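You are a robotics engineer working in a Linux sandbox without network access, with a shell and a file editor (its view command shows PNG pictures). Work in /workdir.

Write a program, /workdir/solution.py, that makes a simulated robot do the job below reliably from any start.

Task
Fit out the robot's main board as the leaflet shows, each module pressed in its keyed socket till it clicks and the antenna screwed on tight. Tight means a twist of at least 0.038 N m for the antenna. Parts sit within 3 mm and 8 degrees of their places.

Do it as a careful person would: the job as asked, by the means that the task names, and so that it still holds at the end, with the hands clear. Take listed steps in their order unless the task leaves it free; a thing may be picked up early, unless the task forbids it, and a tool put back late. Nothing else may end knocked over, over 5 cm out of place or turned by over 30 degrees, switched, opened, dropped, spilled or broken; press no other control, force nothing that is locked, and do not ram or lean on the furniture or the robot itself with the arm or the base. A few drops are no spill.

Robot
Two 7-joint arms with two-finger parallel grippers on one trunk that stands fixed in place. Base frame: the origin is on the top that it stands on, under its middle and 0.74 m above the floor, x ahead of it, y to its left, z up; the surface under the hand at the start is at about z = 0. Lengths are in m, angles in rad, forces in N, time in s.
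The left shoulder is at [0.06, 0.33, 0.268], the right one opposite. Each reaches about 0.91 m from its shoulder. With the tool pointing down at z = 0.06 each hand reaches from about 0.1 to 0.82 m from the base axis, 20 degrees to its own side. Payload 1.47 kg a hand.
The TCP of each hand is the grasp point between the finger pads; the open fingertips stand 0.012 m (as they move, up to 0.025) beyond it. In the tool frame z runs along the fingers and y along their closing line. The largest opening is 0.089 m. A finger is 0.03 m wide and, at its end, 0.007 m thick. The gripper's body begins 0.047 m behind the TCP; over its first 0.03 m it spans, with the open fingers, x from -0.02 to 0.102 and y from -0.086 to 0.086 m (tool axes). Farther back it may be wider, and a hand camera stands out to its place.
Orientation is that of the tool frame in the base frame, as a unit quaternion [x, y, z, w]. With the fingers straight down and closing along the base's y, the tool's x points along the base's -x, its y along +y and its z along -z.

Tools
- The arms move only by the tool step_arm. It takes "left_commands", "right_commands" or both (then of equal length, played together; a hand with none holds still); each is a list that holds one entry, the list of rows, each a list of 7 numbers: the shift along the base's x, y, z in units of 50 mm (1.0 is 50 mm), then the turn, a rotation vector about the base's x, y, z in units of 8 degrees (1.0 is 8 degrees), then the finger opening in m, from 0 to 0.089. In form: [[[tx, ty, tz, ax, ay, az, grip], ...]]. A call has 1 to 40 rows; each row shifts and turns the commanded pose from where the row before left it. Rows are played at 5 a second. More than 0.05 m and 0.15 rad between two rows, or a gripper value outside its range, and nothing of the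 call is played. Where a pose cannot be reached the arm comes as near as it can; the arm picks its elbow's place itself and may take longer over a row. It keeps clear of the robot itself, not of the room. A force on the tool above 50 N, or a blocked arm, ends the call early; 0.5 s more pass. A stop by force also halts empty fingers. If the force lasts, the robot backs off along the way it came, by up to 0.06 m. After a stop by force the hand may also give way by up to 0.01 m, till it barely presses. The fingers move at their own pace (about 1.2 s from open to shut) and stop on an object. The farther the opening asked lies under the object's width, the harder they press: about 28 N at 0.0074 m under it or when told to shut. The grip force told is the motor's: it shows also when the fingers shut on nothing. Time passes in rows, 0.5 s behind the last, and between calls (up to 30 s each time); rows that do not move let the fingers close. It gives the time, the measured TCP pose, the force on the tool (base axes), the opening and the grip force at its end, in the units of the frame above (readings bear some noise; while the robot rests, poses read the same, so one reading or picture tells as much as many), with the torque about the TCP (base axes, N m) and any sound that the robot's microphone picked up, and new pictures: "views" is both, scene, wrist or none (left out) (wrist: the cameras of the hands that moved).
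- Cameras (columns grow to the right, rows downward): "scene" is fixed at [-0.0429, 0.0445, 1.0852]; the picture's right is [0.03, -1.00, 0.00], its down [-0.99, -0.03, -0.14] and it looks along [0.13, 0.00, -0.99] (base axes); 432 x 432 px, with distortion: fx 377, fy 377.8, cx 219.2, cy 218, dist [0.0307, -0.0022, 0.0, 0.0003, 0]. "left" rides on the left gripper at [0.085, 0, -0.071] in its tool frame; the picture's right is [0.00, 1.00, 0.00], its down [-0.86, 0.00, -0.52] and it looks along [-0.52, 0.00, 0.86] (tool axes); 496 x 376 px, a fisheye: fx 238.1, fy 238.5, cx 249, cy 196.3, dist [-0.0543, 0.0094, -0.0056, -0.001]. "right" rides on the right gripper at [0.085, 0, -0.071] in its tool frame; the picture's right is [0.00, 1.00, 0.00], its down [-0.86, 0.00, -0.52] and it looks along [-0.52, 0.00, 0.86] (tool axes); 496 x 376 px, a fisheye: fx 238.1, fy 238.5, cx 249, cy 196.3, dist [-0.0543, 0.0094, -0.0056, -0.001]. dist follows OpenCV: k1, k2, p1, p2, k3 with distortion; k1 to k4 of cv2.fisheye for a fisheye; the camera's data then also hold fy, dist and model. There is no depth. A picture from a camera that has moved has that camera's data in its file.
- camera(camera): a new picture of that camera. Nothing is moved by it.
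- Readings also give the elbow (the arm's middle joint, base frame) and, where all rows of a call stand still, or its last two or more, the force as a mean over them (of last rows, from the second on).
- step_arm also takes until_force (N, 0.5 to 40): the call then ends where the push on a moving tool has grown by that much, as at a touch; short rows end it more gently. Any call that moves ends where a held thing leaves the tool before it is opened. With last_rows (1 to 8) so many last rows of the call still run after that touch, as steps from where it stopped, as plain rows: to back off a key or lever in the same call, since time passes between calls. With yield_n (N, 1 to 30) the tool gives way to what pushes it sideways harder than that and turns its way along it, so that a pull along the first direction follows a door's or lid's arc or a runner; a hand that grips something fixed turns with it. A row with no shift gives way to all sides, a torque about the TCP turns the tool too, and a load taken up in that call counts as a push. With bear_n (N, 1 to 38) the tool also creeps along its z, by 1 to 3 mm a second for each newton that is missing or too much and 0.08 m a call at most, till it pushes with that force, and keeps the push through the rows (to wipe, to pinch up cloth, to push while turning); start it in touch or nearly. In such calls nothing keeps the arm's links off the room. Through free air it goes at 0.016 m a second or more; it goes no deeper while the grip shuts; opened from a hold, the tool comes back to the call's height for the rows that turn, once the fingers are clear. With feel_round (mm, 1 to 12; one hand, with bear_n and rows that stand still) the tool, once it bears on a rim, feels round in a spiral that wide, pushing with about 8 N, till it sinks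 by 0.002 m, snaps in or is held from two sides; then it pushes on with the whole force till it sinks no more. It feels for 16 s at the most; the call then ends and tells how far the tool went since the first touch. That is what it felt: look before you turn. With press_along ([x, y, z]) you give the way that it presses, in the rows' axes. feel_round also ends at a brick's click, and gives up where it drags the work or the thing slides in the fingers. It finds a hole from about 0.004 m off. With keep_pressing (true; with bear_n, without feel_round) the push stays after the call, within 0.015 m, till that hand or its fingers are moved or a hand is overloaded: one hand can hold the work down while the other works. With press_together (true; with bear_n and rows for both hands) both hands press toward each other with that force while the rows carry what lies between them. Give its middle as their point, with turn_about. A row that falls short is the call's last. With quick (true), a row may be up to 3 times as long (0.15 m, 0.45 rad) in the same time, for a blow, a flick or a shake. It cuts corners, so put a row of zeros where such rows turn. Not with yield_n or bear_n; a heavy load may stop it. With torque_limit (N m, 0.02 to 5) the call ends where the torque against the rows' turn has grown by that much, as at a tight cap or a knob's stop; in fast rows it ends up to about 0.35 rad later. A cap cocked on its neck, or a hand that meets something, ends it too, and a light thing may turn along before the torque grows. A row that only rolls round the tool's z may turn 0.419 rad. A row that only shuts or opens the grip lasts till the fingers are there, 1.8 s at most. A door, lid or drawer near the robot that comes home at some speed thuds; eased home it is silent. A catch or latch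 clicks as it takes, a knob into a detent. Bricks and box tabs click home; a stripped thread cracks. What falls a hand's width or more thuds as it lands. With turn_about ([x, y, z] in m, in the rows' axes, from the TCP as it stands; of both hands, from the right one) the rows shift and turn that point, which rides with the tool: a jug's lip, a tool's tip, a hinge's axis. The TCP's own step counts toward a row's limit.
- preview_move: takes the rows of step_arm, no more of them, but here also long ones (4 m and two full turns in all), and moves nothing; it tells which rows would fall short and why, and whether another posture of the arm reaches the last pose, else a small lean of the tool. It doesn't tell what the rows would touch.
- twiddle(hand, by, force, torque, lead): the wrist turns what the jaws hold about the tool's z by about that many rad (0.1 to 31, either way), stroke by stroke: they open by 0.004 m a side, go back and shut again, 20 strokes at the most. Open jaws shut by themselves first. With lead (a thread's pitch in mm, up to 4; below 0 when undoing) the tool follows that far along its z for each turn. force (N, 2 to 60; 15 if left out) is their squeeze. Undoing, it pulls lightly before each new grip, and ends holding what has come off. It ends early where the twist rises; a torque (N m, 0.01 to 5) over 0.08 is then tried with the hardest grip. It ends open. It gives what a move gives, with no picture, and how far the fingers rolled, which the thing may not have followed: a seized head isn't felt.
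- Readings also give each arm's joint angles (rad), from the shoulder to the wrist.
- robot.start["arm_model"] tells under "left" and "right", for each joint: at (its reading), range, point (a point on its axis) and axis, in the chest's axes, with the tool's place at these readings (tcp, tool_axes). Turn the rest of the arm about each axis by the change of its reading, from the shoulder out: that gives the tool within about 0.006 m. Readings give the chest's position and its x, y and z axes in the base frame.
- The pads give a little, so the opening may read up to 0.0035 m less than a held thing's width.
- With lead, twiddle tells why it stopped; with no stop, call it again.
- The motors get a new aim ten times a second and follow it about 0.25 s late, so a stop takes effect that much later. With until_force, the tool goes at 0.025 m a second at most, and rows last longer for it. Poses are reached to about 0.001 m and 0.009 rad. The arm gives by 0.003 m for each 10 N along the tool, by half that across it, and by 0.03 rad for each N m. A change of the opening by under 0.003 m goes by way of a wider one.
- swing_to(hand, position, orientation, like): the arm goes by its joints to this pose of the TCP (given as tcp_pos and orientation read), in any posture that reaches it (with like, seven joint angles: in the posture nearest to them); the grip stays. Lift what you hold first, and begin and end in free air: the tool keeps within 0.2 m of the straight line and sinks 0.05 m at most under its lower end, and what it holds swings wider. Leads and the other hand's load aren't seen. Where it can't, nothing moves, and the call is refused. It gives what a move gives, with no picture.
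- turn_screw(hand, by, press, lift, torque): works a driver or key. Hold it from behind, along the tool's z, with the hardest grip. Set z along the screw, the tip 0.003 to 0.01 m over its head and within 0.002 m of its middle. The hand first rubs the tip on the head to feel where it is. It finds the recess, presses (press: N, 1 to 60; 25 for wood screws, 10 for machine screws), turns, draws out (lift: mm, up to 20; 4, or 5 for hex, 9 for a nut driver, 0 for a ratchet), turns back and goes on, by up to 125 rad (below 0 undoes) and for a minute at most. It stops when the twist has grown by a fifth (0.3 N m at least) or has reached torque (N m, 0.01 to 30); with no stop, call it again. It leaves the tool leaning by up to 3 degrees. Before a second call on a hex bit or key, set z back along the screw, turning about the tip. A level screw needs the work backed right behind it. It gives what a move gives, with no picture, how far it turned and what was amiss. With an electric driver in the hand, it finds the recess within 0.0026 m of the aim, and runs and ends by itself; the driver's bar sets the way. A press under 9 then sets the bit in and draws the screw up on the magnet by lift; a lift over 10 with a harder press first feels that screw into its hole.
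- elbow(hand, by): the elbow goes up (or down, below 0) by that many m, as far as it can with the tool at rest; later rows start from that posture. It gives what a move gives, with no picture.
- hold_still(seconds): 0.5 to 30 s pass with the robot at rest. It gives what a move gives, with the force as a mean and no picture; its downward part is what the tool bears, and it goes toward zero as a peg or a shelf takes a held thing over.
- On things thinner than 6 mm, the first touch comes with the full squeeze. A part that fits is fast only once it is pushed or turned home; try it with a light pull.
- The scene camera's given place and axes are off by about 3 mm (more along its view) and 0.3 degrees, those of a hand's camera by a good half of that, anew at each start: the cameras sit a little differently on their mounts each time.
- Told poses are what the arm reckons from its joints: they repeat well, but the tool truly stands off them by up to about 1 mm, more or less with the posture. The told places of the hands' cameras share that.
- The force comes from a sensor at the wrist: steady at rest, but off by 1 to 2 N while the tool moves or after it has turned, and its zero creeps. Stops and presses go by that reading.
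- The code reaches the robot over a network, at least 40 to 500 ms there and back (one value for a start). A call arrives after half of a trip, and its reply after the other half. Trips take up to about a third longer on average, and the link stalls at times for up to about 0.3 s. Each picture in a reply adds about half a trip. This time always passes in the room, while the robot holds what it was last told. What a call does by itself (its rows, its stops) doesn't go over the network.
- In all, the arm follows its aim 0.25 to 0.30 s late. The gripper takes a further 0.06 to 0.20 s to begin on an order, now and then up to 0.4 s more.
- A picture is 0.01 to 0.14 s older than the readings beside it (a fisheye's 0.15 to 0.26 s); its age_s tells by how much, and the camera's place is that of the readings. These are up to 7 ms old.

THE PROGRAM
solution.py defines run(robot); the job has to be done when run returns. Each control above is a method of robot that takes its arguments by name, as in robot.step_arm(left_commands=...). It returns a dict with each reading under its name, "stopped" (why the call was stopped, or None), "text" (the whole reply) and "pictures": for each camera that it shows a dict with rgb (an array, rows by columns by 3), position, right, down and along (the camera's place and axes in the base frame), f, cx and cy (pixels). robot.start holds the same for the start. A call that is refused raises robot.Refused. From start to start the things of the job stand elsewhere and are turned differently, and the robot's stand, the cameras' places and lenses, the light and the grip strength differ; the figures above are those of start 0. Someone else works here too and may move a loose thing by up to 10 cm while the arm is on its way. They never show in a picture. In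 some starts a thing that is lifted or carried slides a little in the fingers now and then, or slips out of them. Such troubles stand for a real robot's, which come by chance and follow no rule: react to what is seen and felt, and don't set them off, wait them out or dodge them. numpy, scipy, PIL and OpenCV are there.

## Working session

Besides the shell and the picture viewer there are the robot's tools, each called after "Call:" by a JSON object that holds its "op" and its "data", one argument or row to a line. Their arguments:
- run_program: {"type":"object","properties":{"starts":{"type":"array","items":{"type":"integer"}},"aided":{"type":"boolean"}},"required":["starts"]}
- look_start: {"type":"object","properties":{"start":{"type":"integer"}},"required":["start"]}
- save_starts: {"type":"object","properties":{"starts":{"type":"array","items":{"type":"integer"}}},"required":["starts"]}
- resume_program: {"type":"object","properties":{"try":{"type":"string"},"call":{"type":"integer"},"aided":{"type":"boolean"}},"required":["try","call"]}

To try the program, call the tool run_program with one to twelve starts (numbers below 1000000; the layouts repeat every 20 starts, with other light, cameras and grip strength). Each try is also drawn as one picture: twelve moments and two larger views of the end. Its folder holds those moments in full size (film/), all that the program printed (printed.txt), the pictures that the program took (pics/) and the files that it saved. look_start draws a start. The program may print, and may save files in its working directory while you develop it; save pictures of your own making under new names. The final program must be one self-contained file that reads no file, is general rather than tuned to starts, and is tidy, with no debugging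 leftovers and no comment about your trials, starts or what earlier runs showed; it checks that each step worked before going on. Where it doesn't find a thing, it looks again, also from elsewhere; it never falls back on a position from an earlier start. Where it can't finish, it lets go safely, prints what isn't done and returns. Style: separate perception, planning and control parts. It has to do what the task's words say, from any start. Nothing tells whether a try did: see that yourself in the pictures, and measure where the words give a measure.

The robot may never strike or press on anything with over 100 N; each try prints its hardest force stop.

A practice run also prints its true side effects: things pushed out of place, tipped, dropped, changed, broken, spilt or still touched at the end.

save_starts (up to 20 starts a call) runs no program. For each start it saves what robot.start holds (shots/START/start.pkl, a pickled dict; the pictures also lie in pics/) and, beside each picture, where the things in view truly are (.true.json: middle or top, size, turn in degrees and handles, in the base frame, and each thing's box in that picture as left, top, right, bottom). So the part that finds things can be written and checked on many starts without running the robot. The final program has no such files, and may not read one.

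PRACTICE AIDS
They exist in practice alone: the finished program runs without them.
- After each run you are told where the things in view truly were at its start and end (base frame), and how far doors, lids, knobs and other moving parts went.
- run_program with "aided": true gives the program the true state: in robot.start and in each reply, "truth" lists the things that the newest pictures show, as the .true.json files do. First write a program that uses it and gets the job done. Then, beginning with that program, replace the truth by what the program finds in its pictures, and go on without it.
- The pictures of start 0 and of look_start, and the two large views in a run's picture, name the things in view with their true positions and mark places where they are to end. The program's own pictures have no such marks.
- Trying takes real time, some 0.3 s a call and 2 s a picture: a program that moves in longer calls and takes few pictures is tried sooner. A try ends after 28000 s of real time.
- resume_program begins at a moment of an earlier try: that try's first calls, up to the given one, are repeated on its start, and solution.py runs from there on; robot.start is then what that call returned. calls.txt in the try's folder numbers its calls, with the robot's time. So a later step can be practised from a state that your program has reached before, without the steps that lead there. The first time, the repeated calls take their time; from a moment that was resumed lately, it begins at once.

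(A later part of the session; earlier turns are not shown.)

```bash
cd /workdir; cat src/50_motion_planning.py src/55_grasp_planning.py
```

```text
# ======================================================================================
# Planning: postures, routes and camera places
# ======================================================================================

ROW_SHIFT, ROW_TURN = 0.045, 0.14
JOINT_MARGIN = np.array([0.15, 0.1, 0.15, 0.06, 0.2, 0.1, 0.2])
STRAIGHT_WRIST, STRAIGHT_ELBOW = 0.2, 0.75
TRAVEL_GAP = 0.02


class Kinematics:
    """One arm's joints, as robot.start describes them."""

    def __init__(self, model, chest):
        self.zero = np.array(model['at'])
        self.range = np.array(model['range'])
        self.points = chest(np.array(model['point']))
        self.axes = unit(np.array(model['axis']) @ chest.R.T)
        u, _, vt = np.linalg.svd(np.array(model['tool_axes']).T)
        self.tool = chest @ Pose(u @ vt, model['tcp'])
        self.foot = self.points[0] * (1, 1, 0)
        upper_arm = self.forward(np.array([0, 0.5, 0, 2, 0, 1, 0]))[1][2] - self.points[0]
        self.heading = math.atan2(upper_arm[1], upper_arm[0])
        self.outward = math.copysign(65 * DEG, self.foot[1])
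        self.parking_place = self.foot + rotation(Z * self.outward) @ X * 0.42 + 0.33 * Z
        self.parked_blocks = self.blocks(self.posture(Pose(tool_rotation(self.outward + math.pi), self.parking_place)))

    def forward(self, joints):
        """The tool's pose, and a point on each joint's axis with that axis."""
        R, shift, points, axes = np.eye(3), np.zeros(3), np.empty((7, 3)), np.empty((7, 3))
        for i, (point, axis, angle) in enumerate(zip(self.points, self.axes, joints - self.zero)):
            points[i], axes[i] = R @ point + shift, R @ axis
            R = R @ rotation(axis * angle)
            shift = points[i] - R @ point
        return Pose(R, shift) @ self.tool, points, axes

    def azimuth(self, point):
        return math.atan2(point[1] - self.foot[1], point[0] - self.foot[0])

    def radius(self, points):
        return np.linalg.norm((points - self.foot)[..., :2], axis=-1)

    def solve(self, joints, goal, free=slice(None), rounds=6):
        """The joints nearest to the given ones that reach the goal, or None."""
        joints = joints.copy()
        for _ in range(rounds):
            tool, points, axes = self.forward(joints)
            error = np.r_[goal.p - tool.p, rotation_vector(goal.R @ tool.R.T)]
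            if np.abs(error).max() < 5e-4:
                return joints
            jacobian = np.vstack([np.cross(axes, tool.p - points).T, axes.T])[:, free]
            step = jacobian.T @ np.linalg.solve(jacobian @ jacobian.T + 1e-5 * np.eye(6), error)
            joints[free] += step / max(1.0, np.abs(step).max() / 0.4)
        return None

    def ease(self, joints):
        """How far the joints keep from their limits and from straightness: under 0 is too near."""
        room = np.minimum(joints - self.range[:, 0], self.range[:, 1] - joints) / JOINT_MARGIN
        return min(room.min(), joints[5] / STRAIGHT_WRIST, 1 + (joints[3] - STRAIGHT_ELBOW) / 0.3) - 1

    def posture(self, tool):
        """The elbow-up joints for a tool pose, or None where the arm cannot take it with ease."""
        wrist = tool(-0.247 * Z)
        if not 0.17 < self.radius(wrist) < 0.78:
            return None
        joints = np.array([(self.azimuth(wrist) - self.heading) * self.axes[0, 2], 0.2, 0, 2.1, 0, 0.85, 0])
        guess, _, axes = self.forward(joints)
        joints[6] = wrap(yaw_and_lean(tool.R)[0] - yaw_and_lean(guess.R)[0]) * np.sign(axes[6, 2])
        joints = self.solve(joints, tool, free=[0, 1, 3, 4, 5, 6], rounds=14)
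        if joints is None:
            return None
        joints[6] = wrap(joints[6])
        return joints if self.ease(joints) > 0 else None

    def strain(self, tool, obstacles):
        """A cost for holding the tool there; infinite where the arm cannot, or its forearm is not clear."""
        joints = self.posture(tool)
        if joints is None or self.forearm(joints).clearance(obstacles) < 0.015:
            return math.inf
        return 0.4 * max(0.0, 2 - self.ease(joints))

    def follow(self, joints, poses):
        """The joints at each pose of a path, moved as little as can be, as the robot does."""
        trail, least = [], min(-0.6, self.ease(joints) - 0.1)
        for pose in poses:
            moved = self.solve(joints, pose)
            if moved is None or np.abs(moved - joints).max() > 0.7 or self.ease(moved) < least:
                return None
            joints = moved
            trail.append(joints)
        return trail

    def forearm(self, joints):
        points = self.forward(joints)[1]
        wrist, elbow = points[5], points[3]
        return Body([(wrist, 0.075), (np.linspace(wrist, elbow, 6), 0.06)])

    def blocks(self, joints):
        """The whole arm, as an obstacle to the other one."""
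        tool, points, _ = self.forward(joints)
        shoulder, elbow, wrist = points[0], points[3], points[5]
        return [Block.rod(shoulder - 0.07 * Z, shoulder + 0.07 * Z, 0.115), Block.rod(shoulder, elbow, 0.11),
                Block.rod(elbow, wrist, 0.1), Block.rod(tool(-0.32 * Z), tool(0.03 * Z), 0.115)]

    def parking_pose(self, tool):
        """Out to the arm's own side, with the wrist rolled about as it is now."""
        roll = wrap(yaw_and_lean(tool.R)[0] - self.azimuth(tool.p) - math.pi)
        return Pose(tool_rotation(np.clip(roll, -2, 2) + self.outward + math.pi), self.parking_place)

    def line(self, start, goal, joints=None, shift=ROW_SHIFT):
        """Poses along a straight move. The tool turns the way that keeps the last joint in range."""
        (yaw, lean), (goal_yaw, goal_lean) = yaw_and_lean(start.R), yaw_and_lean(goal.R)
        turn = wrap(goal_yaw - yaw)
        final = None if joints is None else self.posture(goal)
        if final is not None:
            sense = np.sign(self.forward(joints)[2][6, 2])
            wanted = (final[6] - joints[6]) * sense + self.azimuth(goal.p) - self.azimuth(start.p)
            turn += 2 * math.pi * round((wanted - turn) / (2 * math.pi))
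        count = math.ceil(max(1, norm(goal.p - start.p) / shift, (abs(turn) + norm(goal_lean - lean)) / ROW_TURN))
        return [Pose(tool_rotation(yaw + t * turn, lean + t * (goal_lean - lean)), start.p + t * (goal.p - start.p))
                for t in np.arange(1, count + 1) / count]


def via_points(kinematics, start, goal, exits, entries):
    """Ways to get from one tool pose to another, the simplest first."""
    yield []
    for out, into in sorted(itertools.product(exits, entries), key=lambda ends: exits.index(ends[0]) + entries.index(ends[1])):
        heights = sorted({max(out.p[2], into.p[2], height) for height in (0, 0.11, 0.15, 0.22, 0.33)})
        lifted = [[pose.shifted(Z * (height - pose.p[2])) for pose in (out, into)] for height in heights]
        for first, last in lifted:
            yield [out, first, last, into]
        for first, last in lifted[-3:]:
            upright = [Pose(tool_rotation(yaw_and_lean(pose.R)[0]), pose.p) for pose in (first, last)]
            yield [out, first, *upright, last, into]
            halfway = (kinematics.azimuth(start.p) + kinematics.azimuth(goal.p)) / 2
            for radius, aside in ((0.4, 0), (0.3, 0), (0.4, 0.5), (0.4, -0.5), (0.5, 0)):
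                place = kinematics.foot + rotation(Z * (halfway + aside)) @ X * radius + Z * first.p[2]
                yield [out, first, *(Pose(pose.R, place) for pose in upright), last, into]


def doorsteps(pose, clear, body, obstacles):
    """Poses near an end of a route from which to go up: the end itself, and those with more room."""
    ways = [-pose.R[:, 2], *OUTLOOKS[(OUTLOOKS[:, 2] > 0.1) & (OUTLOOKS[:, 2] < 0.9)][::2]]
    steps = [pose.shifted(0.08 * way) for way in ways if all(clear(pose.shifted(t * way)) for t in (0.08, 0.04, 0.02, 0.01))]
    roomiest = sorted(steps, key=lambda step: -min(body.clearance(obstacles, step.shifted(z * Z), 0.07) for z in (0, 0.1)))
    return [pose] + steps[:1] + [step for step in roomiest[:1] if step is not steps[0]]


def plan_routes(kinematics, joints, start, goal, body, obstacles, then=()):
    """Yield clear routes, each a list of straight legs of poses, from which the arm can go on through `then`."""
    ends = [(pose.p, body.clearance(obstacles, pose) - 1.5 * MM) for pose in (start, goal)]
    least = min(0.005, kinematics.forearm(joints).clearance(obstacles) - 0.005)

    def clear(pose):
        gaps = [gap + 0.12 * max(0.0, norm(pose.p - end) - 0.025) for end, gap in ends]
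        return body.clears(obstacles, pose, min(TRAVEL_GAP, *gaps))

    plain = via_points(kinematics, start, goal, [start], [goal])
    devious = (vias for _ in [0] for vias in via_points(
        kinematics, start, goal, *(doorsteps(pose, clear, body, obstacles) for pose in (start, goal))))
    for vias in itertools.chain(itertools.islice(plain, 6), devious):
        legs, here, now = [], start, joints
        for there in vias + [goal]:
            if norm(there.p - here.p) < 0.2 * MM and here.angle_to(there) < 0.1 * DEG:
                continue
            poses = kinematics.line(here, there, now)
            between = (a.shifted((b.p - a.p) * t) for a, b in zip([here] + poses, poses) for t in (0.25, 0.5, 0.75))
            trail = kinematics.follow(now, poses) if all(map(clear, itertools.chain(poses, between))) else None
            if trail is None or any(kinematics.forearm(q).clearance(obstacles) < least for q in trail):
                break
            legs.append(poses)
            here, now = there, trail[-1]
        else:
            if kinematics.follow(now, then) is not None:
                yield legs


@functools.lru_cache(maxsize=None)
def camera_places():
    """Ways to face a target: the tool's yaw and rotation, the direction to the camera, a cost."""
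    rays = unit([(right, down, 1) for right in (-0.7, -0.35, 0, 0.35, 0.7) for down in (-0.6, -0.4, -0.2)])
    places = []
    for yaw, pitch in itertools.product(np.arange(0, 360, 30) * DEG, np.array([0, -20, 20, -35]) * DEG):
        R = tool_rotation(yaw, rotation(Z * yaw) @ Y * pitch)
        places += [(yaw, R, -R @ CAMERA_MOUNT.R @ ray, abs(pitch) + abs(ray[0])) for ray in rays]
    return [np.array(column) for column in zip(*[place for place in places if place[2][2] > math.cos(55 * DEG)])]


def plan_views(kinematics, tool, body, target, distance, cameras, obstacles, screens):
    """Yield (cost, tool pose) for seeing a target from another side than the cameras so far did."""
    yaws, rotations, sides, costs = (np.concatenate([column] * 3) for column in camera_places())
    farther = np.repeat([1, 1.3, 1.7], len(yaws) // 3)
    places = target + sides * (distance * farther)[:, None] - rotations @ CAMERA_MOUNT.p
    offsets = places - kinematics.foot
    rolls = wrap(yaws - np.arctan2(offsets[:, 1], offsets[:, 0]) + math.pi)
    turns = np.abs(rolls - wrap(yaw_and_lean(tool.R)[0] - kinematics.azimuth(tool.p) + math.pi))
    if len(cameras):
        novelty = np.arccos(np.minimum((sides @ unit(np.array(cameras) - target).T).max(axis=1), 1))
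        costs = costs + 5 * np.maximum(0, 1 - novelty / (55 * DEG))
    else:
        costs = costs + 4 * np.maximum(0, 0.85 - sides[:, 2])
    wrists = kinematics.radius(places - 0.247 * rotations[:, :, 2])
    costs = costs + 3 * (farther - 1) + 0.5 * turns + np.linalg.norm(places - tool.p, axis=1)
    costs = costs + 12 * np.maximum(0, np.abs(wrists - 0.45) - 0.17)
    possible = (obstacles.distances(places).min(axis=0) > 0.03) & (np.abs(rolls) < 2.85) & (np.abs(wrists - 0.47) < 0.27)
    for i in np.flatnonzero(possible)[np.argsort(costs[possible])]:
        pose = Pose(rotations[i], places[i])
        sight = target + np.arange(0.018, distance * farther[i], 0.004)[:, None] * sides[i]
        if (body.clears(obstacles, pose, TRAVEL_GAP) and screens.distances(sight).min() > 0.004
                and kinematics.strain(pose, obstacles) < 0.7):
            yield costs[i], pose
# ======================================================================================
# Planning: how to take hold of a part, and where to bring it
# ======================================================================================

LEAST_GAP, AMPLE_GAP = 1 * MM, 6 * MM
LEAST_BITE = 3.2 * MM
FINGER_PLAYS = (7 * MM, 4.5 * MM, 2.5 * MM)
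STEEPEST, STEEPEST_SEATING = 61 * DEG, 36 * DEG
MOST_MOVES = 4


@dataclass(eq=False)
class Grasp:
    """The tool's pose in a part's frame, and the faces that it squeezes."""
    tool: Pose
    grip: Grip


@dataclass(eq=False)
class Access:
    """Where the hand takes or leaves a part, how wide it opens there, and its straight way out."""
    tool: Pose
    opening: float
    way_out: np.ndarray

    @property
    def outside(self):
        return self.tool.shifted(self.way_out)


@dataclass(eq=False)
class Pick:
    arm: Kinematics
    grasp: Grasp
    access: Access
    moves: int


@dataclass(eq=False)
class Drop:
    """Where a held part is to go: into a seat, or else onto the mat."""
    pose: Pose
    access: Access
    seat: int | None = None


def cheapest_first(candidates, complete, slack=0.0):
    """Yield (cost, result) by rising cost. Candidates are (cost so far, item); `complete` gives the rest."""
    done = []
    for count, (bound, item) in enumerate(sorted(candidates, key=lambda candidate: candidate[0])):
        while done and done[0][0] <= bound + slack:
            yield heapq.heappop(done)[::2]
        extra, result = complete(item)
        if extra < math.inf:
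            heapq.heappush(done, (bound + extra, count, result))
    yield from (entry[::2] for entry in sorted(done))


def cheapest(options):
    return next(options, (math.inf, None))


def gap_cost(gap):
    return 1.2 * MM / np.clip(gap, 0.1 * MM, AMPLE_GAP) - 0.2


def tilt_of(tool):
    return angle_between(tool.R[:, 2], -Z)


def tool_turns(grip):
    """The tool's rotations in the part's frame that close along the grip's axis."""
    closing, a, b = np.roll(rotation(Z * grip.turn), -grip.axis, axis=1).T
    for angle, y in itertools.product(np.arange(0, 360, 5) * DEG, (closing, -closing)):
        z = math.cos(angle) * a + math.sin(angle) * b
        yield np.array([np.cross(y, z), y, z]).T


@functools.lru_cache(maxsize=None)
def stages(kind):
    """The ways to put a part down, in groups: those from which it takes one move to seat it, two, and so on."""
    def linked(downs, goals, grips):
        return [down for down in downs if any(
            angle_between(down, goal) < 105 * DEG and max(abs(down @ grip.closing), abs(goal @ grip.closing)) < 0.3
            for goal in goals for grip in grips)]

    left = [down for down in kind.rests[1:] if kind.rests_firmly(down)]
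    groups = [[-Z] if kind.stands else linked(left, [-Z], [grip for grip in kind.grips if grip.seats])]
    while groups[-1]:
        left = [down for down in left if all(down is not other for other in groups[-1])]
        groups.append(linked(left, groups[-1], kind.grips))
    return groups[:-1]


def holds(grip, R, poses, seating):
    """(cost, place of the TCP) for a tool turned by R, with its fingertips above z = 0 in all poses."""
    x, y, z = (grip.face @ R).T
    tips, middles = (grid.ravel() for grid in np.meshgrid(z.min() + np.arange(4, 24, 1.25) * MM,
                                                          x.mean() + np.arange(-20, 21, 2) * MM))
    inward = np.minimum(PAD_HALF_WIDTH - np.abs(x - middles[:, None]), tips[:, None] - z)
    bite, touching = inward.max(axis=1), inward > 0
    share = touching / np.maximum(touching.sum(axis=1, keepdims=True), 1)
    centre = share @ grip.face
    span = np.sqrt(np.maximum(share @ (grip.face ** 2).sum(axis=1) - (centre ** 2).sum(axis=1), 0))
    fingertips = np.c_[middles, np.full(len(tips), y[0]), tips] @ R.T
    sweep = np.array([PAD_HALF_WIDTH, grip.width / 2 + 7 * MM, 0])
    gaps = np.array([pose(fingertips)[:, 2] - np.abs(pose.R[2] @ R) @ sweep for pose in poses])
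    costs = (8 * MM / np.clip(bite, MM, 14 * MM) + 3 * MM / np.clip(span, MM, 7 * MM) + gap_cost(gaps).sum(axis=0)
             + np.abs(centre @ R[:, 0] - middles) / (40 * MM) + seating * np.linalg.norm(centre[:, :2], axis=1) / (5 * MM))
    usable = (bite > LEAST_BITE * (1 + seating / 2)) & (gaps.min(axis=0) > LEAST_GAP)
    return zip(costs[usable], (fingertips - R[:, 2] * fingertip(grip.width))[usable])


def plan_access(kind, pose, grasp, obstacles):
    """The best way for the hand in to a part at a pose, and out with it: (cost, Access)."""
    tool, width = pose @ grasp.tool, grasp.grip.width
    gap = hand_body(width).clearance(obstacles, tool, AMPLE_GAP, LEAST_GAP)
    if gap < LEAST_GAP:
        return math.inf, None
    tips = tool([(x, 0, fingertip(width)) for x in (-PAD_HALF_WIDTH, PAD_HALF_WIDTH)])
    rubbing = min(kind.body.clearance(obstacles, pose), MM) - 1.5 * MM

    def complete(choice):
        play, way = choice
        length = max(0.02, (pose(kind.hull) @ way).max() - (tips @ way).min() + 0.008)
        open_gap, body = gap, hand_body(width + 2 * play)
        for shift in np.linspace(0, length, 4)[:, None] * way:
            open_gap = body.clearance(obstacles, tool.shifted(shift), open_gap, LEAST_GAP)
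            if open_gap < LEAST_GAP or not kind.body.clears(obstacles, pose.shifted(shift / 2), rubbing):
                return math.inf, None
        return gap_cost(open_gap), Access(tool, width + 2 * play, length * way)

    ways = [(0.0, unit(Z - tool.R[:, 1] * tool.R[2, 1]))] + [(0.2, -tool.R[:, 2])] * (tilt_of(tool) > 12 * DEG)
    return cheapest(cheapest_first([(cost + 2.5 * MM / play - 0.35, (play, way))
                                    for play in FINGER_PLAYS for cost, way in ways], complete))


def squeezed(grasp):
    """The grasp as it ends up once the pads have shut: the part is centred and lies flat on them."""
    grip, part = grasp.grip, grasp.tool.inverse
    centre, axis = part(grip.face.mean(axis=0)), part.R @ grip.closing
    return Grasp(part.turned(swing(axis, Y * np.sign(axis[1])), centre).shifted(-Y * centre[1]).inverse, grip)


class Planner:
    """Plans the handling of one part. A move is one pick and one drop; the last drop seats it."""

    def __init__(self, world, part, at_hand=None):
        self.world, self.part, self.kind, self.at_hand = world, part, part.kind, at_hand
        self.obstacles = {arm: world.obstacles(arm, [part]) for arm in world.arms}
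        self.own_blocks = Obstacles(part.kind.blocks)
        self.effort = 0

    def rests_for(self, moves):
        """How to put the part down if it is to be seated in that many moves, this one included."""
        groups = stages(self.kind)
        return groups[min(moves - 2, len(groups) - 1)] if moves else sum(groups, [])

    def picks(self, pose, moves, tries=6):
        """Yield picks of the part at a pose after which it can be seated in so many moves, best first."""
        goals = ([Pose(p=-Z * (PLUG_LENGTH if self.kind is not ANTENNA else MM))] if moves == 1
                 else [self.kind.resting(down, 0, 0, 0) for down in self.rests_for(moves)])
        candidates = []
        for grip in self.kind.grips:
            for R, goal in itertools.product(tool_turns(grip), goals if grip.seats or moves > 1 else []):
                tilts = np.arccos(np.clip([-pose.R[2] @ R[:, 2], -goal.R[2] @ R[:, 2]], -1, 1))
                if tilts[0] < STEEPEST and tilts[1] < (STEEPEST_SEATING - 5 * DEG if moves == 1 else STEEPEST):
                    cost = 0.8 * (tilts ** 2).sum() + (moves == 1) * 5 * tilts[1] + 0.3 * (not grip.seats)
                    candidates += [(cost + 0.3 * (arm is not self.at_hand), (arm, grip, R, goal)) for arm in self.world.arms]
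        options = cheapest_first(candidates, lambda choice: self.best_hold(pose, moves, *choice), slack=1.6)
        for _, pick in itertools.islice(options, tries):
            if next(self.drops(pick.arm, pick.grasp, moves), None):
                yield pick

    def best_hold(self, pose, moves, arm, grip, R, goal):
        """With the tool turned by R in the part's frame: (cost, Pick)."""
        obstacles, middle = self.obstacles[arm], Grasp(Pose(R, grip.face.mean(axis=0) - 0.025 * R[:, 2]), grip)
        strain = arm.strain(pose @ middle.tool, obstacles) if self.effort < 40000 else math.inf
        if moves == 1 and strain < math.inf:
            strain += min(arm.strain(seat @ middle.tool, obstacles) for _, seat in self.seats())
        self.effort += 5
        if strain == math.inf:
            return math.inf, None
        floor = Obstacles([TABLE_BLOCK.placed(goal.inverse)])

        def complete(place):
            self.effort += 1
            grasp, hand = Grasp(Pose(R, place), grip), hand_body(grip.width)
            cost, access = plan_access(self.kind, pose, grasp, obstacles)
            if not (access and hand.clears(floor, grasp.tool, LEAST_GAP) and hand.clears(self.own_blocks, grasp.tool, -MM)):
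                return math.inf, None
            return max(0.0, cost - gap_cost(hand.clearance(Obstacles([TABLE_BLOCK]), access.tool))), Pick(arm, grasp, access, moves)

        cost, pick = cheapest(cheapest_first(holds(grip, R, (pose, goal), moves == 1), complete, slack=0.15))
        return cost + strain, pick

    def seats(self):
        return [(seat, self.world.seat_pose(self.kind, seat) @ twin)
                for seat in self.world.free_seats(self.kind) for twin in self.kind.twins]

    def drop_at(self, arm, grasp, pose, seat=None):
        """(cost, Drop) for bringing the held part to a pose."""
        self.effort += 5
        obstacles, tool = self.obstacles[arm], pose @ grasp.tool
        strain = arm.strain(tool, obstacles)
        cost, access = plan_access(self.kind, pose, grasp, obstacles) if strain < math.inf else (math.inf, None)
        if not access:
            return math.inf, None
        return cost + max(strain, arm.strain(access.outside, obstacles)), Drop(pose, access, seat)

    def drops(self, arm, grasp, moves, tries=6):
        """Yield drops of the held part after which it can be seated in time, best first. 0 moves: any drop."""
        if moves == 1:
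            if grasp.grip.seats and tilt_of(grasp.tool) < STEEPEST_SEATING:
                options = cheapest_first([(0.0, choice) for choice in self.seats()],
                                         lambda choice: self.drop_at(arm, grasp, choice[1], choice[0]))
                yield from (drop for _, drop in options)
            return
        candidates, table = [], Obstacles([TABLE_BLOCK])
        for down in self.rests_for(moves):
            tool = self.kind.resting(down, 0, 0, 0) @ grasp.tool
            if tilt_of(tool) < STEEPEST + 5 * DEG and hand_body(grasp.grip.width).clears(table, tool, LEAST_GAP):
                candidates += [(cost + tilt_of(tool), (down, *spot[:2], yaw * DEG))
                               for cost, spot in self.spots(arm, moves == 2) for yaw in range(0, 360, 30)]
        options = cheapest_first(candidates, lambda choice: self.drop_at(arm, grasp, self.kind.resting(*choice)), slack=0.5)
        for _, drop in itertools.islice(options, tries):
            if not moves or next(self.picks(drop.pose, moves - 1, tries=2), None):
                yield drop

    @functools.lru_cache(maxsize=8)
    def spots(self, arm, for_seating):
        """(cost, place) of roomy spots on the mat, within easy reach of this arm and of one that can seat the part."""
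        places, top = MAP[::5, ::5].reshape(-1, 3) + 0.005 * Z, self.world.table.prisms[0]
        inside = (top.offsets[:-2] - places @ top.normals[:-2].T).min(axis=1)
        room = np.minimum(Obstacles(self.world.blocks([self.part])[1:]).distances(places).min(axis=0), inside - 0.03)
        stretch = {other: np.maximum(0, np.abs(other.radius(places) - 0.45) - 0.1) / 0.12 for other in self.world.arms}
        seaters = [other for other in self.world.arms if not for_seating
                   or any(abs(other.radius(seat.p) - 0.46) < 0.25 for _, seat in self.seats())]
        worst = np.maximum(stretch[arm], np.min([stretch[other] for other in seaters or [arm]], axis=0))
        headroom = Obstacles(self.world.furniture()).distances(places + 0.08 * Z).min(axis=0)
        costs = (0.1 / np.clip(room, 0.001, 0.09) + 0.3 / np.clip(headroom, 0.001, 0.2) + 1.5 * worst ** 2
                 + np.linalg.norm(places - self.part.middle, axis=1))
        usable, chosen = (room > self.kind.shape.reach + 0.012) & (worst < 1.3), []
        while usable.any() and len(chosen) < 8:
            best = np.flatnonzero(usable)[np.argmin(costs[usable])]
            chosen.append((costs[best], places[best]))
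            usable &= np.linalg.norm(places - places[best], axis=1) > 0.06
        return chosen

    def plans(self, move_counts):
        """Yield ways to begin, trying each count of moves in turn."""
        for moves in move_counts:
            self.effort = 0
            yield from self.picks(self.part.pose, moves, tries=12 if moves == 1 else 5)


def plan_screwing(world, antenna):
    """Yield (arm, grasp, access) for holding the antenna's nut from straight above, best first."""
    grip, options = ANTENNA.grips[0], []
    for arm, yaw in itertools.product(world.arms, np.arange(0, 360, 30) * DEG):
        obstacles = world.obstacles(arm, [antenna])
        tool = Pose(tool_rotation(yaw), antenna.pose.p + Z * (4 * MM + fingertip(grip.width)))
        grasp = Grasp(antenna.pose.inverse @ tool, grip)
        cost = arm.strain(tool, obstacles) + abs(wrap(yaw - arm.azimuth(tool.p) - math.pi))
        if cost < math.inf and hand_body(grip.width + 0.01).clears(obstacles, tool, LEAST_GAP):
            options.append((cost, arm, grasp, Access(tool, grip.width + 0.012, 0.06 * Z)))
    for _, *option in sorted(options, key=lambda option: option[0]):
        yield option
```

```bash
cd /workdir; cat src/70_arm.py src/75_rig.py src/78_scout.py devwrap.py build.py
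```

```text
# ======================================================================================
# Control: one arm
# ======================================================================================

class Setback(Exception):
    """A step did not work as planned; whoever asked for it may try another way."""


class GiveUp(Exception):
    """The job cannot be finished."""


@dataclass
class Hold:
    """A part in the fingers. A `doubtful` one is to be put down and looked at anew."""
    part: Part
    grasp: Grasp
    doubtful: bool = False


def rows_along(start, poses, opening):
    return [[*((b.p - a.p) / 0.05), *(rotation_vector(b.R @ a.R.T) / (8 * DEG)), opening]
            for a, b in zip([start] + poses, poses)]


class Arm:
    """One arm: its state as last read, and its plain moves."""

    def __init__(self, robot, name):
        start = robot.start
        self.robot, self.name = robot, name
        self.kinematics = Kinematics(start['arm_model'][name],
                                     Pose(np.array(start['chest axes']).T, start['chest position']))
        self.opening = WIDEST_OPENING
        self.biases, self.mount_errors = [], []
        self.held = self.view = None
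        self.read(start)

    def read(self, reply):
        """Take in a reply. The camera's place is steadier than the TCP reading, so it leads."""
        self.reply = reply
        self.joints = np.array(reply[f'{self.name}_joint angles'])
        self.width = reply[f'{self.name}_gripper_width']
        self.tool = Pose.from_reading(reply[f'{self.name}_tcp_pos'], reply[f'{self.name}_orientation'])
        picture = reply.get('pictures', {}).get(self.name)
        if picture:
            if len(self.mount_errors) < 7 and self.width > WIDEST_OPENING - 2 * MM or not self.mount_errors:
                self.mount_errors.append(mount_error(View(picture, self.width)))
            self.view = View(picture, self.width, np.median(self.mount_errors, axis=0))
            self.biases.append(self.view.tool.p - self.tool.p)
            self.tool = self.view.tool
        else:
            self.tool = self.tool.shifted(np.mean(self.biases, axis=0))
        if self.held:
            self.held.part.pose = self.tool @ self.held.grasp.tool.inverse
        return reply

    @property
    def body(self):
        """The hand with what it holds, in the tool frame."""
        if self.held:
            return hand_body(self.width) + self.held.part.kind.body.placed(self.held.grasp.tool.inverse)
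        return hand_body(self.opening)

    @property
    def empty(self):
        """Whether the fingers have shut farther than the held part would let them."""
        return self.width < max(self.held.grasp.grip.width - 6 * MM, 2.5 * MM)

    @property
    def parked(self):
        return norm(self.tool.p - self.kinematics.parking_place) < 0.01

    @property
    def twist(self):
        """How far the joints have drifted from the plain, elbow-up posture."""
        posture = self.kinematics.posture(self.tool)
        return math.pi if posture is None else np.abs(self.joints - posture).max()

    def commands(self, rows):
        return {f'{self.name}_commands': [[[float(value) for value in row] for row in rows]]}

    def rest(self, count):
        return [[0] * 6 + [self.opening]] * count

    def step(self, rows, look=False, **options):
        reply = self.read(self.robot.step_arm(**self.commands(rows), views='wrist' if look else 'none', **options))
        self.check_hold()
        return reply

    def check_hold(self):
        if self.held and self.empty:
            raise Setback(f'the {self.held.part.kind.name} has slipped out of the fingers')

    def set_opening(self, opening):
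        self.opening = opening
        self.step(self.rest(2))

    def look(self):
        self.step(self.rest(1), look=True)
        return self.view

    def can_follow(self, poses):
        """Ask the robot whether it reaches every pose of a path, clear of its own body."""
        stride = max(2, math.ceil(len(poses) / 39))
        rows = rows_along(self.tool, poses[::-stride][::-1], self.opening)
        try:
            return 'fall short' not in self.robot.preview_move(**self.commands(rows))['text']
        except self.robot.Refused:
            return False

    def follow(self, legs, look=False):
        """Move along straight legs, resting at each corner; with `look`, end with a picture."""
        rows, here = self.rest(not self.held and abs(self.opening - self.width) > 4 * MM), self.tool
        for leg in legs:
            rows += rows_along(here, leg, self.opening) + self.rest(1)
            here = leg[-1]
        rows += self.rest(look or not rows)
        for first in range(0, len(rows), 40):
            reply = self.step(rows[first:first + 40], look and first + 40 >= len(rows))
            if reply['stopped'] or 'out of reach' in reply['text']:
                raise Setback(f"the {self.name} arm was stopped on its way ({reply['stopped'] or 'out of reach'})")

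    def slide(self, shift, look=False):
        """A short straight move at an easy pace."""
        self.follow([self.kinematics.line(self.tool, self.tool.shifted(shift), shift=0.012)], look)

    def creep(self, stages, force, look=False):
        """Go through (pose, step length) stages, but stop at a touch. Returns whether there was one."""
        poses = []
        for goal, shift in stages:
            poses += self.kinematics.line((poses or [self.tool])[-1], goal, shift=shift)
        rows = rows_along(self.tool, poses, self.opening) + self.rest(2 * look)
        return any(self.step(rows[first:first + 40], look and first + 40 >= len(rows), until_force=force)['stopped']
                   for first in range(0, len(rows), 40))

    def press(self, force, **options):
        """Push straight down with the tool at rest."""
        return self.step(self.rest(3), bear_n=force, press_along=[0, 0, -1], **options)

    def swing(self, goal, obstacles):
        """Go by the joints to the plain posture for a pose, if that way is clear. Returns whether it went."""
        posture, body = self.kinematics.posture(goal), self.body
        if posture is None or not all(
                body.clears(obstacles, self.kinematics.forward(joints)[0], TRAVEL_GAP - 3 * MM)
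                and self.kinematics.forearm(joints).clears(obstacles, Pose(), 0.0)
                for joints in np.linspace(self.joints, posture, 25)):
            return False
        try:
            self.read(self.robot.swing_to(hand=self.name, position=(goal.p - np.mean(self.biases, axis=0)).tolist(),
                                          orientation=goal.quaternion.tolist(), like=posture.tolist()))
        except self.robot.Refused:
            return False
        self.check_hold()
        return True
# ======================================================================================
# Control: moving about
# ======================================================================================

class Rig:
    """Both arms in the room. One works at a time, while the other waits aside."""

    def __init__(self, robot):
        self.arms = [Arm(robot, 'left'), Arm(robot, 'right')]
        self.world = World([arm.kinematics for arm in self.arms])

    def other(self, arm):
        return self.arms[arm is self.arms[0]]

    def arm_with(self, kinematics):
        return self.arms[self.world.arms.index(kinematics)]

    @property
    def at_hand(self):
        """The arm that is out at work, if there is one."""
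        return next((arm for arm in self.arms if not arm.parked), None)

    def obstacles(self, arm):
        """What an arm has to keep clear of, with the other one as it stands."""
        other = self.other(arm)
        held = [arm.held.part] if arm.held else []
        return Obstacles(self.world.blocks(held) + other.kinematics.blocks(other.joints))

    def route(self, arm, goal, then=()):
        """A clear route to the goal from which the arm can also go on through the poses `then`, or None."""
        routes = plan_routes(arm.kinematics, arm.joints, arm.tool, goal, arm.body, self.obstacles(arm), then)
        for legs in itertools.islice(routes, 2):
            poses = [pose for leg in legs for pose in leg] + list(then)
            if not poses or arm.can_follow(poses):
                return legs
        return None

    def untwist(self, arm):
        """The elbow drifts aside over many moves: bring it back up, where there is room for that."""
        for lift in (0.0, 0.07, 0.1):
            legs = self.route(arm, arm.tool.shifted(lift * Z))
            if legs:
                arm.follow(legs)
            upright = Pose(tool_rotation(yaw_and_lean(arm.tool.R)[0]), arm.tool.p)
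            if any(arm.swing(goal, self.obstacles(arm)) for goal in (arm.tool, upright)):
                return
        parking = arm.kinematics.parking_pose(arm.tool)
        if not arm.swing(parking, self.obstacles(arm)):
            arm.read(arm.robot.elbow(hand=arm.name, by=0.3))

    def go(self, arm, goal, look=False, then=()):
        if arm.twist > 0.7 and norm(goal.p - arm.tool.p) > 0.03:
            self.untwist(arm)
        legs = self.route(arm, goal, then)
        if legs is None and arm.twist > 0.2:
            self.untwist(arm)
            legs = self.route(arm, goal, then)
        if legs is not None:
            arm.follow(legs, look)
        trace('go', arm.name, goal.p, 'legs', legs and [len(leg) for leg in legs], 'twist %.2f' % arm.twist) #DEV
        return legs is not None

    def park(self, arm):
        """Send an arm aside. Returns whether it is there."""
        if not arm.parked:
            goal = arm.kinematics.parking_pose(arm.tool)
            if not self.go(arm, goal):
                arm.swing(goal, self.obstacles(arm))
        if arm.parked and arm.twist > 0.4:
            arm.swing(arm.tool, self.obstacles(arm))
        return arm.parked

    def travel(self, arm, goal, look=False, then=()):
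        """Go to a tool pose by a clear route. Returns False if there is none."""
        self.park(self.other(arm))
        return self.go(arm, goal, look, then)

    def approach(self, arm, access):
        """Go to just outside of an access, and take a picture there. Returns False if there is no route."""
        if not arm.held:
            if not hand_body(access.opening).clears(self.obstacles(arm), arm.tool, 4 * MM):
                self.travel(arm, arm.tool.shifted(0.06 * Z))
            arm.opening = access.opening
        return self.travel(arm, access.outside, look=True, then=arm.kinematics.line(access.outside, access.tool))

    def rise(self):
        """Lift both hands above the leaflet, wherever it stands."""
        for arm in self.arms:
            goal = arm.tool.shifted(Z * max(0.0, LEAFLET_HEIGHT + 0.05 - arm.tool.p[2]))
            arm.follow([arm.kinematics.line(arm.tool, goal)], look=True)

    def look_at(self, target, distance, earlier=(), part=None, arms=None):
        """Take a picture of a point, from another side than the earlier views. None if no arm can."""
        blocks = self.world.blocks([part]) if self.world.leaflet else self.world.robot_blocks()
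        screens = Obstacles(itertools.compress(blocks, Obstacles(blocks).distances(target)[:, 0] > 0))
        options = []
        for arm in arms or self.arms:
            poses = plan_views(arm.kinematics, arm.tool, arm.body, target, distance,
                               [view.camera.p for view in earlier], self.world.obstacles(arm.kinematics), screens)
            options += [(cost + 1.5 * arm.parked, pose, arm) for cost, pose in itertools.islice(poses, 4)]
        for _, pose, arm in sorted(options, key=lambda option: option[0]):
            if self.travel(arm, pose, look=True):
                return arm.view
        return None
# ======================================================================================
# Control: looking for things
# ======================================================================================

CLOSE, MIDDLING, WIDE, HIGH = 0.12, 0.18, 0.26, 0.42
FAIR_FIT, GOOD_FIT, SURE_LEAD = 1.0, 2.2, 350


class Scout:
    """Takes the pictures that the world is built from, and keeps it up to date."""

    def __init__(self, rig):
        self.rig, self.world = rig, rig.world
        self.trails = []

    def views_of_places(self, places, distance, earlier=()):
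        views = [self.rig.look_at(np.asarray(place, float), distance, earlier) for place in places]
        return [view for view in views if view]

    def views_around(self, spot, distance, count):
        views = []
        for _ in range(count):
            views += self.views_of_places([spot], distance, views)
        return views

    def find_furniture(self):
        """Find the bench and the leaflet from high up."""
        world, (left, right) = self.world, self.rig.arms
        self.rig.rise()
        views = [left.view, right.view]
        for x in (0.35, 0.5, 0.2):
            views += filter(None, [self.rig.look_at(np.array([x, y, 0]), HIGH, arms=[arm])
                                   for y, arm in ((-0.2, right), (0.0, right), (0.2, left))])
            world.bench = world.bench or find_bench(world, views)
            world.leaflet = world.leaflet or find_leaflet(world, views)
            if world.bench and world.leaflet:
                world.parts.append(Part(ANTENNA, world.bench @ Pose(p=ANTENNA_PIN)))
                return
        raise GiveUp('the main board and the leaflet were not found')

    def sweep(self, lengths, widths, distance):
        """Pictures along the bench, in its frame, beginning on the side of the arm that is out."""
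        places = [self.world.bench(np.array([x, y, 0])) for i, x in enumerate(lengths) for y in widths[::(-1) ** i]]
        hand = (self.rig.at_hand or self.rig.arms[0]).tool.p
        return self.views_of_places(places[::1 if norm(places[0] - hand) < norm(places[-1] - hand) else -1], distance)

    def survey(self):
        """Look over the bench and all round it."""
        views = self.sweep((-0.34, -0.12, 0.12, 0.34), (-0.15, 0.15), WIDE)
        self.world.table = find_table(self.world, views)
        self.take_in(views)
        self.world.bench = track_bench(self.world, views_of(self.world.bench.p, views, 4), self.world.bench.p, 0.12)

    def take_in(self, views):
        """Find missing parts in the views, and look closer at what else stands out in them."""
        leads = find_parts(self.world, views)
        if self.world.missing():
            leads = find_parts(self.world, views)
        for spot in leads[:5]:
            if self.world.missing() and Obstacles(self.world.part_blocks()).distances(spot).min() > 0.006:
                find_parts(self.world, self.views_around(spot, 0.15, 3))

    def search(self, thorough):
        """Look for missing parts: where they were last, then round the bench, then farther out."""
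        while self.trails and self.world.missing():
            self.take_in(self.views_around(self.trails.pop(), MIDDLING + 0.03, 3))
        self.trails = []
        sweeps = [((-0.42, -0.22, 0.0, 0.22, 0.42), (-0.22, 0.0, 0.2), WIDE - 0.03),
                  ((-0.6, -0.45, -0.3, -0.15, 0.0, 0.15, 0.3, 0.45, 0.6), (-0.32, -0.12, 0.1, 0.3), MIDDLING)]
        for sweep in sweeps[:1 + thorough]:
            if self.world.missing():
                views = self.sweep(*sweep)
                self.world.table = find_table(self.world, views)
                self.take_in(views)

    def lose(self, part, last_seen=None):
        self.world.parts.remove(part)
        self.trails.append((part.middle if last_seen is None else last_seen) * (1, 1, 0) + 0.015 * Z)

    def notice(self, view, but=None):
        """Mark the loose parts that a view shows to be gone from their places. Returns whether there are any."""
        for part in self.world.loose():
            if part is not but and part.false_alarms < 2 and norm(part.middle - view.camera.p) < 0.3:
                part.suspect |= shows_gone(self.world, part, view)
        return any(part.suspect for part in self.world.loose() if part is not but)

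    def examine(self, part):
        """Look at a part from several sides till its pose is beyond doubt. If it is gone, it is given up as lost."""
        world, views, misses, before = self.world, [], 0, part.middle
        for _ in range(6):
            view = self.rig.look_at(part.middle, CLOSE, views, part)
            if view is None:
                break
            views.append(view)
            if len(views) < 2:
                continue
            fit, part.lead = fit_part(world, part.kind, part.middle, views[-3:], [part], part.pose)
            gone = [shows_gone(world, Part(part.kind, fit.pose), view, [part]) for view in views[-3:]]
            trace('examine', part.kind.name, 'q %.1f lead %.0f' % (fit.quality, part.lead), gone, compare(part.kind, fit.pose)) #DEV
            snapshot('examine', world, part, views, fit) #DEV
            if fit.quality < GOOD_FIT or any(gone):
                misses, views = misses + 1, views[-1:]
                if misses == 2:
                    self.lose(part)
                    return False
                continue
            part.pose, part.views, part.doubt = fit.pose, views[-3:], 0.5 * MM
            if part.lead > SURE_LEAD or part.kind is ANTENNA:
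                break
        part.false_alarms += part.suspect and norm(part.middle - before) < 3 * MM
        part.suspect = False
        for view in views[-2:]:
            self.notice(view, part)
        return True

    def sharpen_neighbours(self, part):
        """The close views of a part also tell better where its neighbours are."""
        for other in self.world.loose():
            if other.doubt > MM and not other.suspect and norm(other.middle - part.middle) < 0.09:
                views = views_of(other.middle, part.views, 3, self.world.things([other]))
                if len(views) > 1:
                    fit, _ = fit_part(self.world, other.kind, other.middle, views, [other], other.pose)
                    if fit.quality > GOOD_FIT + 0.5:
                        other.pose, other.doubt = fit.pose, 0.8 * MM


# ---------------------------------------------------------------- development only
import os, sys, time, pickle, traceback, types
np.set_printoptions(precision=4, suppress=True, linewidth=250, legacy='1.25')
class Dev: calls = 0; t = 0.0; truth = {}; last = []; out = None; t0 = time.time(); pic = 0
def trace(*a):
    def f(x):
        if isinstance(x, float): return '%.3g' % x
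        if isinstance(x, list): return '[' + ' '.join(f(y) for y in x) + ']'
        return str(x)
    print('%4d %6.1f ' % (Dev.calls, Dev.t) + ' '.join(f(x) for x in a), file=Dev.out or sys.stdout, flush=True)
def offset(a, b, shape, axes=np.eye(3)):
    return '(mm %.1f %.1f %.1f deg %.1f %.1f %.1f)' % (*((b(shape.middle) - a(shape.middle)) @ axes / MM), *(rotation_vector(b.R @ a.R.T) @ axes / DEG))
def compare(kind, pose):
    m = pose(kind.shape.middle); s = 'at %.3f %.3f %.3f tilt %.0f' % (*m, angle_between(pose.R[:, 2], Z) / DEG)
    T = [t for t in Dev.last if t['name'] == kind.name and norm(m - t['centre']) < 0.03] or [t for t in Dev.truth.values() if t['name'] == kind.name]
    if not T: return s
    t = min(T, key=lambda t: norm(m - t['centre']))
    return s + ' TRUE-EST(%.1f %.1f %.1f tilt %s yaw %.1f)' % (*((t['centre'] - m) / MM), t['tilt'], wrap(t['yaw'] * DEG - pose.yaw) / DEG)
def truth_of(arm): return 'F %s T %s' % (arm.reply.get(arm.name + '_mean force', arm.reply[arm.name + '_ft_force']), arm.reply[arm.name + '_torque'])
class Proxy:
    def __init__(s, robot): s.r = robot; s.start = robot.start; s.Refused = robot.Refused; s.note(robot.start)
    def note(s, d):
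        Dev.t = d.get('time_s', Dev.t)
        if d.get('truth') and d.get('pictures'):
            Dev.last = d['truth']
            for t in d['truth']: Dev.truth[(t['name'], tuple(np.round(t['centre'], 2)))] = t
    def __getattr__(s, name):
        def call(**kw):
            Dev.calls += 1
            try: d = getattr(s.r, name)(**kw)
            except s.Refused as e: trace('  REFUSED', name, str(e)[:200]); raise
            s.note(d); hand = kw.get('hand') or ('left' if 'left_commands' in kw else 'right')
            extra = [l for l in d['text'].split('\n') if not re.match(r'(time_s|left_|right_|chest|views|pictures|truth|(left|right) joints allow|\s*$)', l)]
            extra = [l.split('; the commanded')[0].replace('the force on the tool changed by as much as was asked', 'force')[:230] for l in extra if 'pics/' not in l and 'every row is in reach' not in l]
            opts = {k: v for k, v in kw.items() if k in ('until_force', 'bear_n', 'feel_round', 'by', 'torque_limit')}
            if name != 'preview_move' or extra:
                rows = len(kw[hand + '_commands'][0]) if hand + '_commands' in kw else ''
                trace('   .', name, hand[0], rows, opts or '', np.round(np.array(d.get(hand + '_tcp_pos', [0])) * 1000, 1), 'w', d.get(hand + '_gripper_width'), 'PIC' * bool(d.get('pictures')), extra or '')
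            return d
        return call
def shared():
    S = {('kind', k.name): k for k in STEPS}; S.update({('grip', k.name, i): g for k in STEPS for i, g in enumerate(k.grips)})
    S.update({('class', n): c for n, c in globals().items() if isinstance(c, type) and c.__module__ == Pose.__module__}); return S
def save(obj, fn):
    ids = {id(v): k for k, v in shared().items()}
    class P(pickle.Pickler):
        def persistent_id(s, o):
            if isinstance(o, Proxy): return ('robot',)
            if isinstance(o, Lens): return ('lens', o.size, o.focal, o.centre, o.distortion)
            return ids.get(id(o))
        def reducer_override(s, o):
            if isinstance(o, View): return o.__reduce_ex__(4)[:2] + ({k: v for k, v in o.__dict__.items() if k not in ('rgb', 'cells')},)
            return NotImplemented
    with open(fn, 'wb') as f: P(f, 4).dump(obj)
def restore(fn, robot=None):
    S = shared()
    class U(pickle.Unpickler):
        def persistent_load(s, k): return robot if k == ('robot',) else lens_of(*k[1:]) if k[0] == 'lens' else S[k]
    return U(open(fn, 'rb')).load()
def checkpoint(job):
    if Dev.out:
        trace('ROUND', job.step and job.step.name, 'real %.0f cpu %.0f' % (time.time() - Dev.t0, time.process_time()))
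        save((job, Dev.calls, Dev.truth), 'ck_%04d.pkl' % Dev.calls)
def snapshot(name, *things):
    if Dev.out: save(things, 'snap_%04d_%s.pkl' % (Dev.calls, name))
plain_run = run
def run(robot):
    global Job
    Dev.out = open('trace.txt', 'w'); proxy = Proxy(robot)
    if robot.start['time_s'] > 0.5:
        job, Dev.calls, Dev.truth = restore(open('/workdir/resume.txt').read().strip(), proxy)
        real = Job; Job = lambda robot: job; globals()['Job_'] = real
        _shared = shared
        globals()['shared'] = lambda: {**{k: v for k, v in _shared().items() if k != ('class', 'Job_')}, ('class', 'Job'): real}
    try: plain_run(proxy)
    except Exception: traceback.print_exc(file=Dev.out); traceback.print_exc()
    print('sim %.0f real %.0f cpu %.0f calls %d' % (Dev.t, time.time() - Dev.t0, time.process_time(), Dev.calls))
"""build.py -> core.py (dev import); build.py dev -> also solution.py with tracing; build.py final -> clean solution.py"""
import glob,sys
src='\n\n'.join(open(f).read().rstrip('\n')+'\n' for f in sorted(glob.glob('/workdir/src/*.py')))
dev="import os; os.environ['OPENBLAS_NUM_THREADS']='1'\n"+src+open('/workdir/devwrap.py').read()
clean=''.join(l for l in src.splitlines(True) if not l.rstrip().endswith('#DEV'))
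open('/workdir/core.py','w').write(dev); open('/workdir/clean.py','w').write(clean)
compile(clean,'clean','exec')
if 'dev' in sys.argv: open('/workdir/solution.py','w').write(dev)
if 'final' in sys.argv: open('/workdir/solution.py','w').write(clean)
print(clean.count('\n'),'lines')
if 'exp' in sys.argv:
    open('/workdir/solution.py','w').write(dev+open(sys.argv[2]).read()); open('/workdir/resume.txt','w').write('/workdir/runs/'+sys.argv[3])
if 'resume' in sys.argv:
    open('/workdir/solution.py','w').write(dev); open('/workdir/resume.txt','w').write('/workdir/runs/'+sys.argv[2])
```

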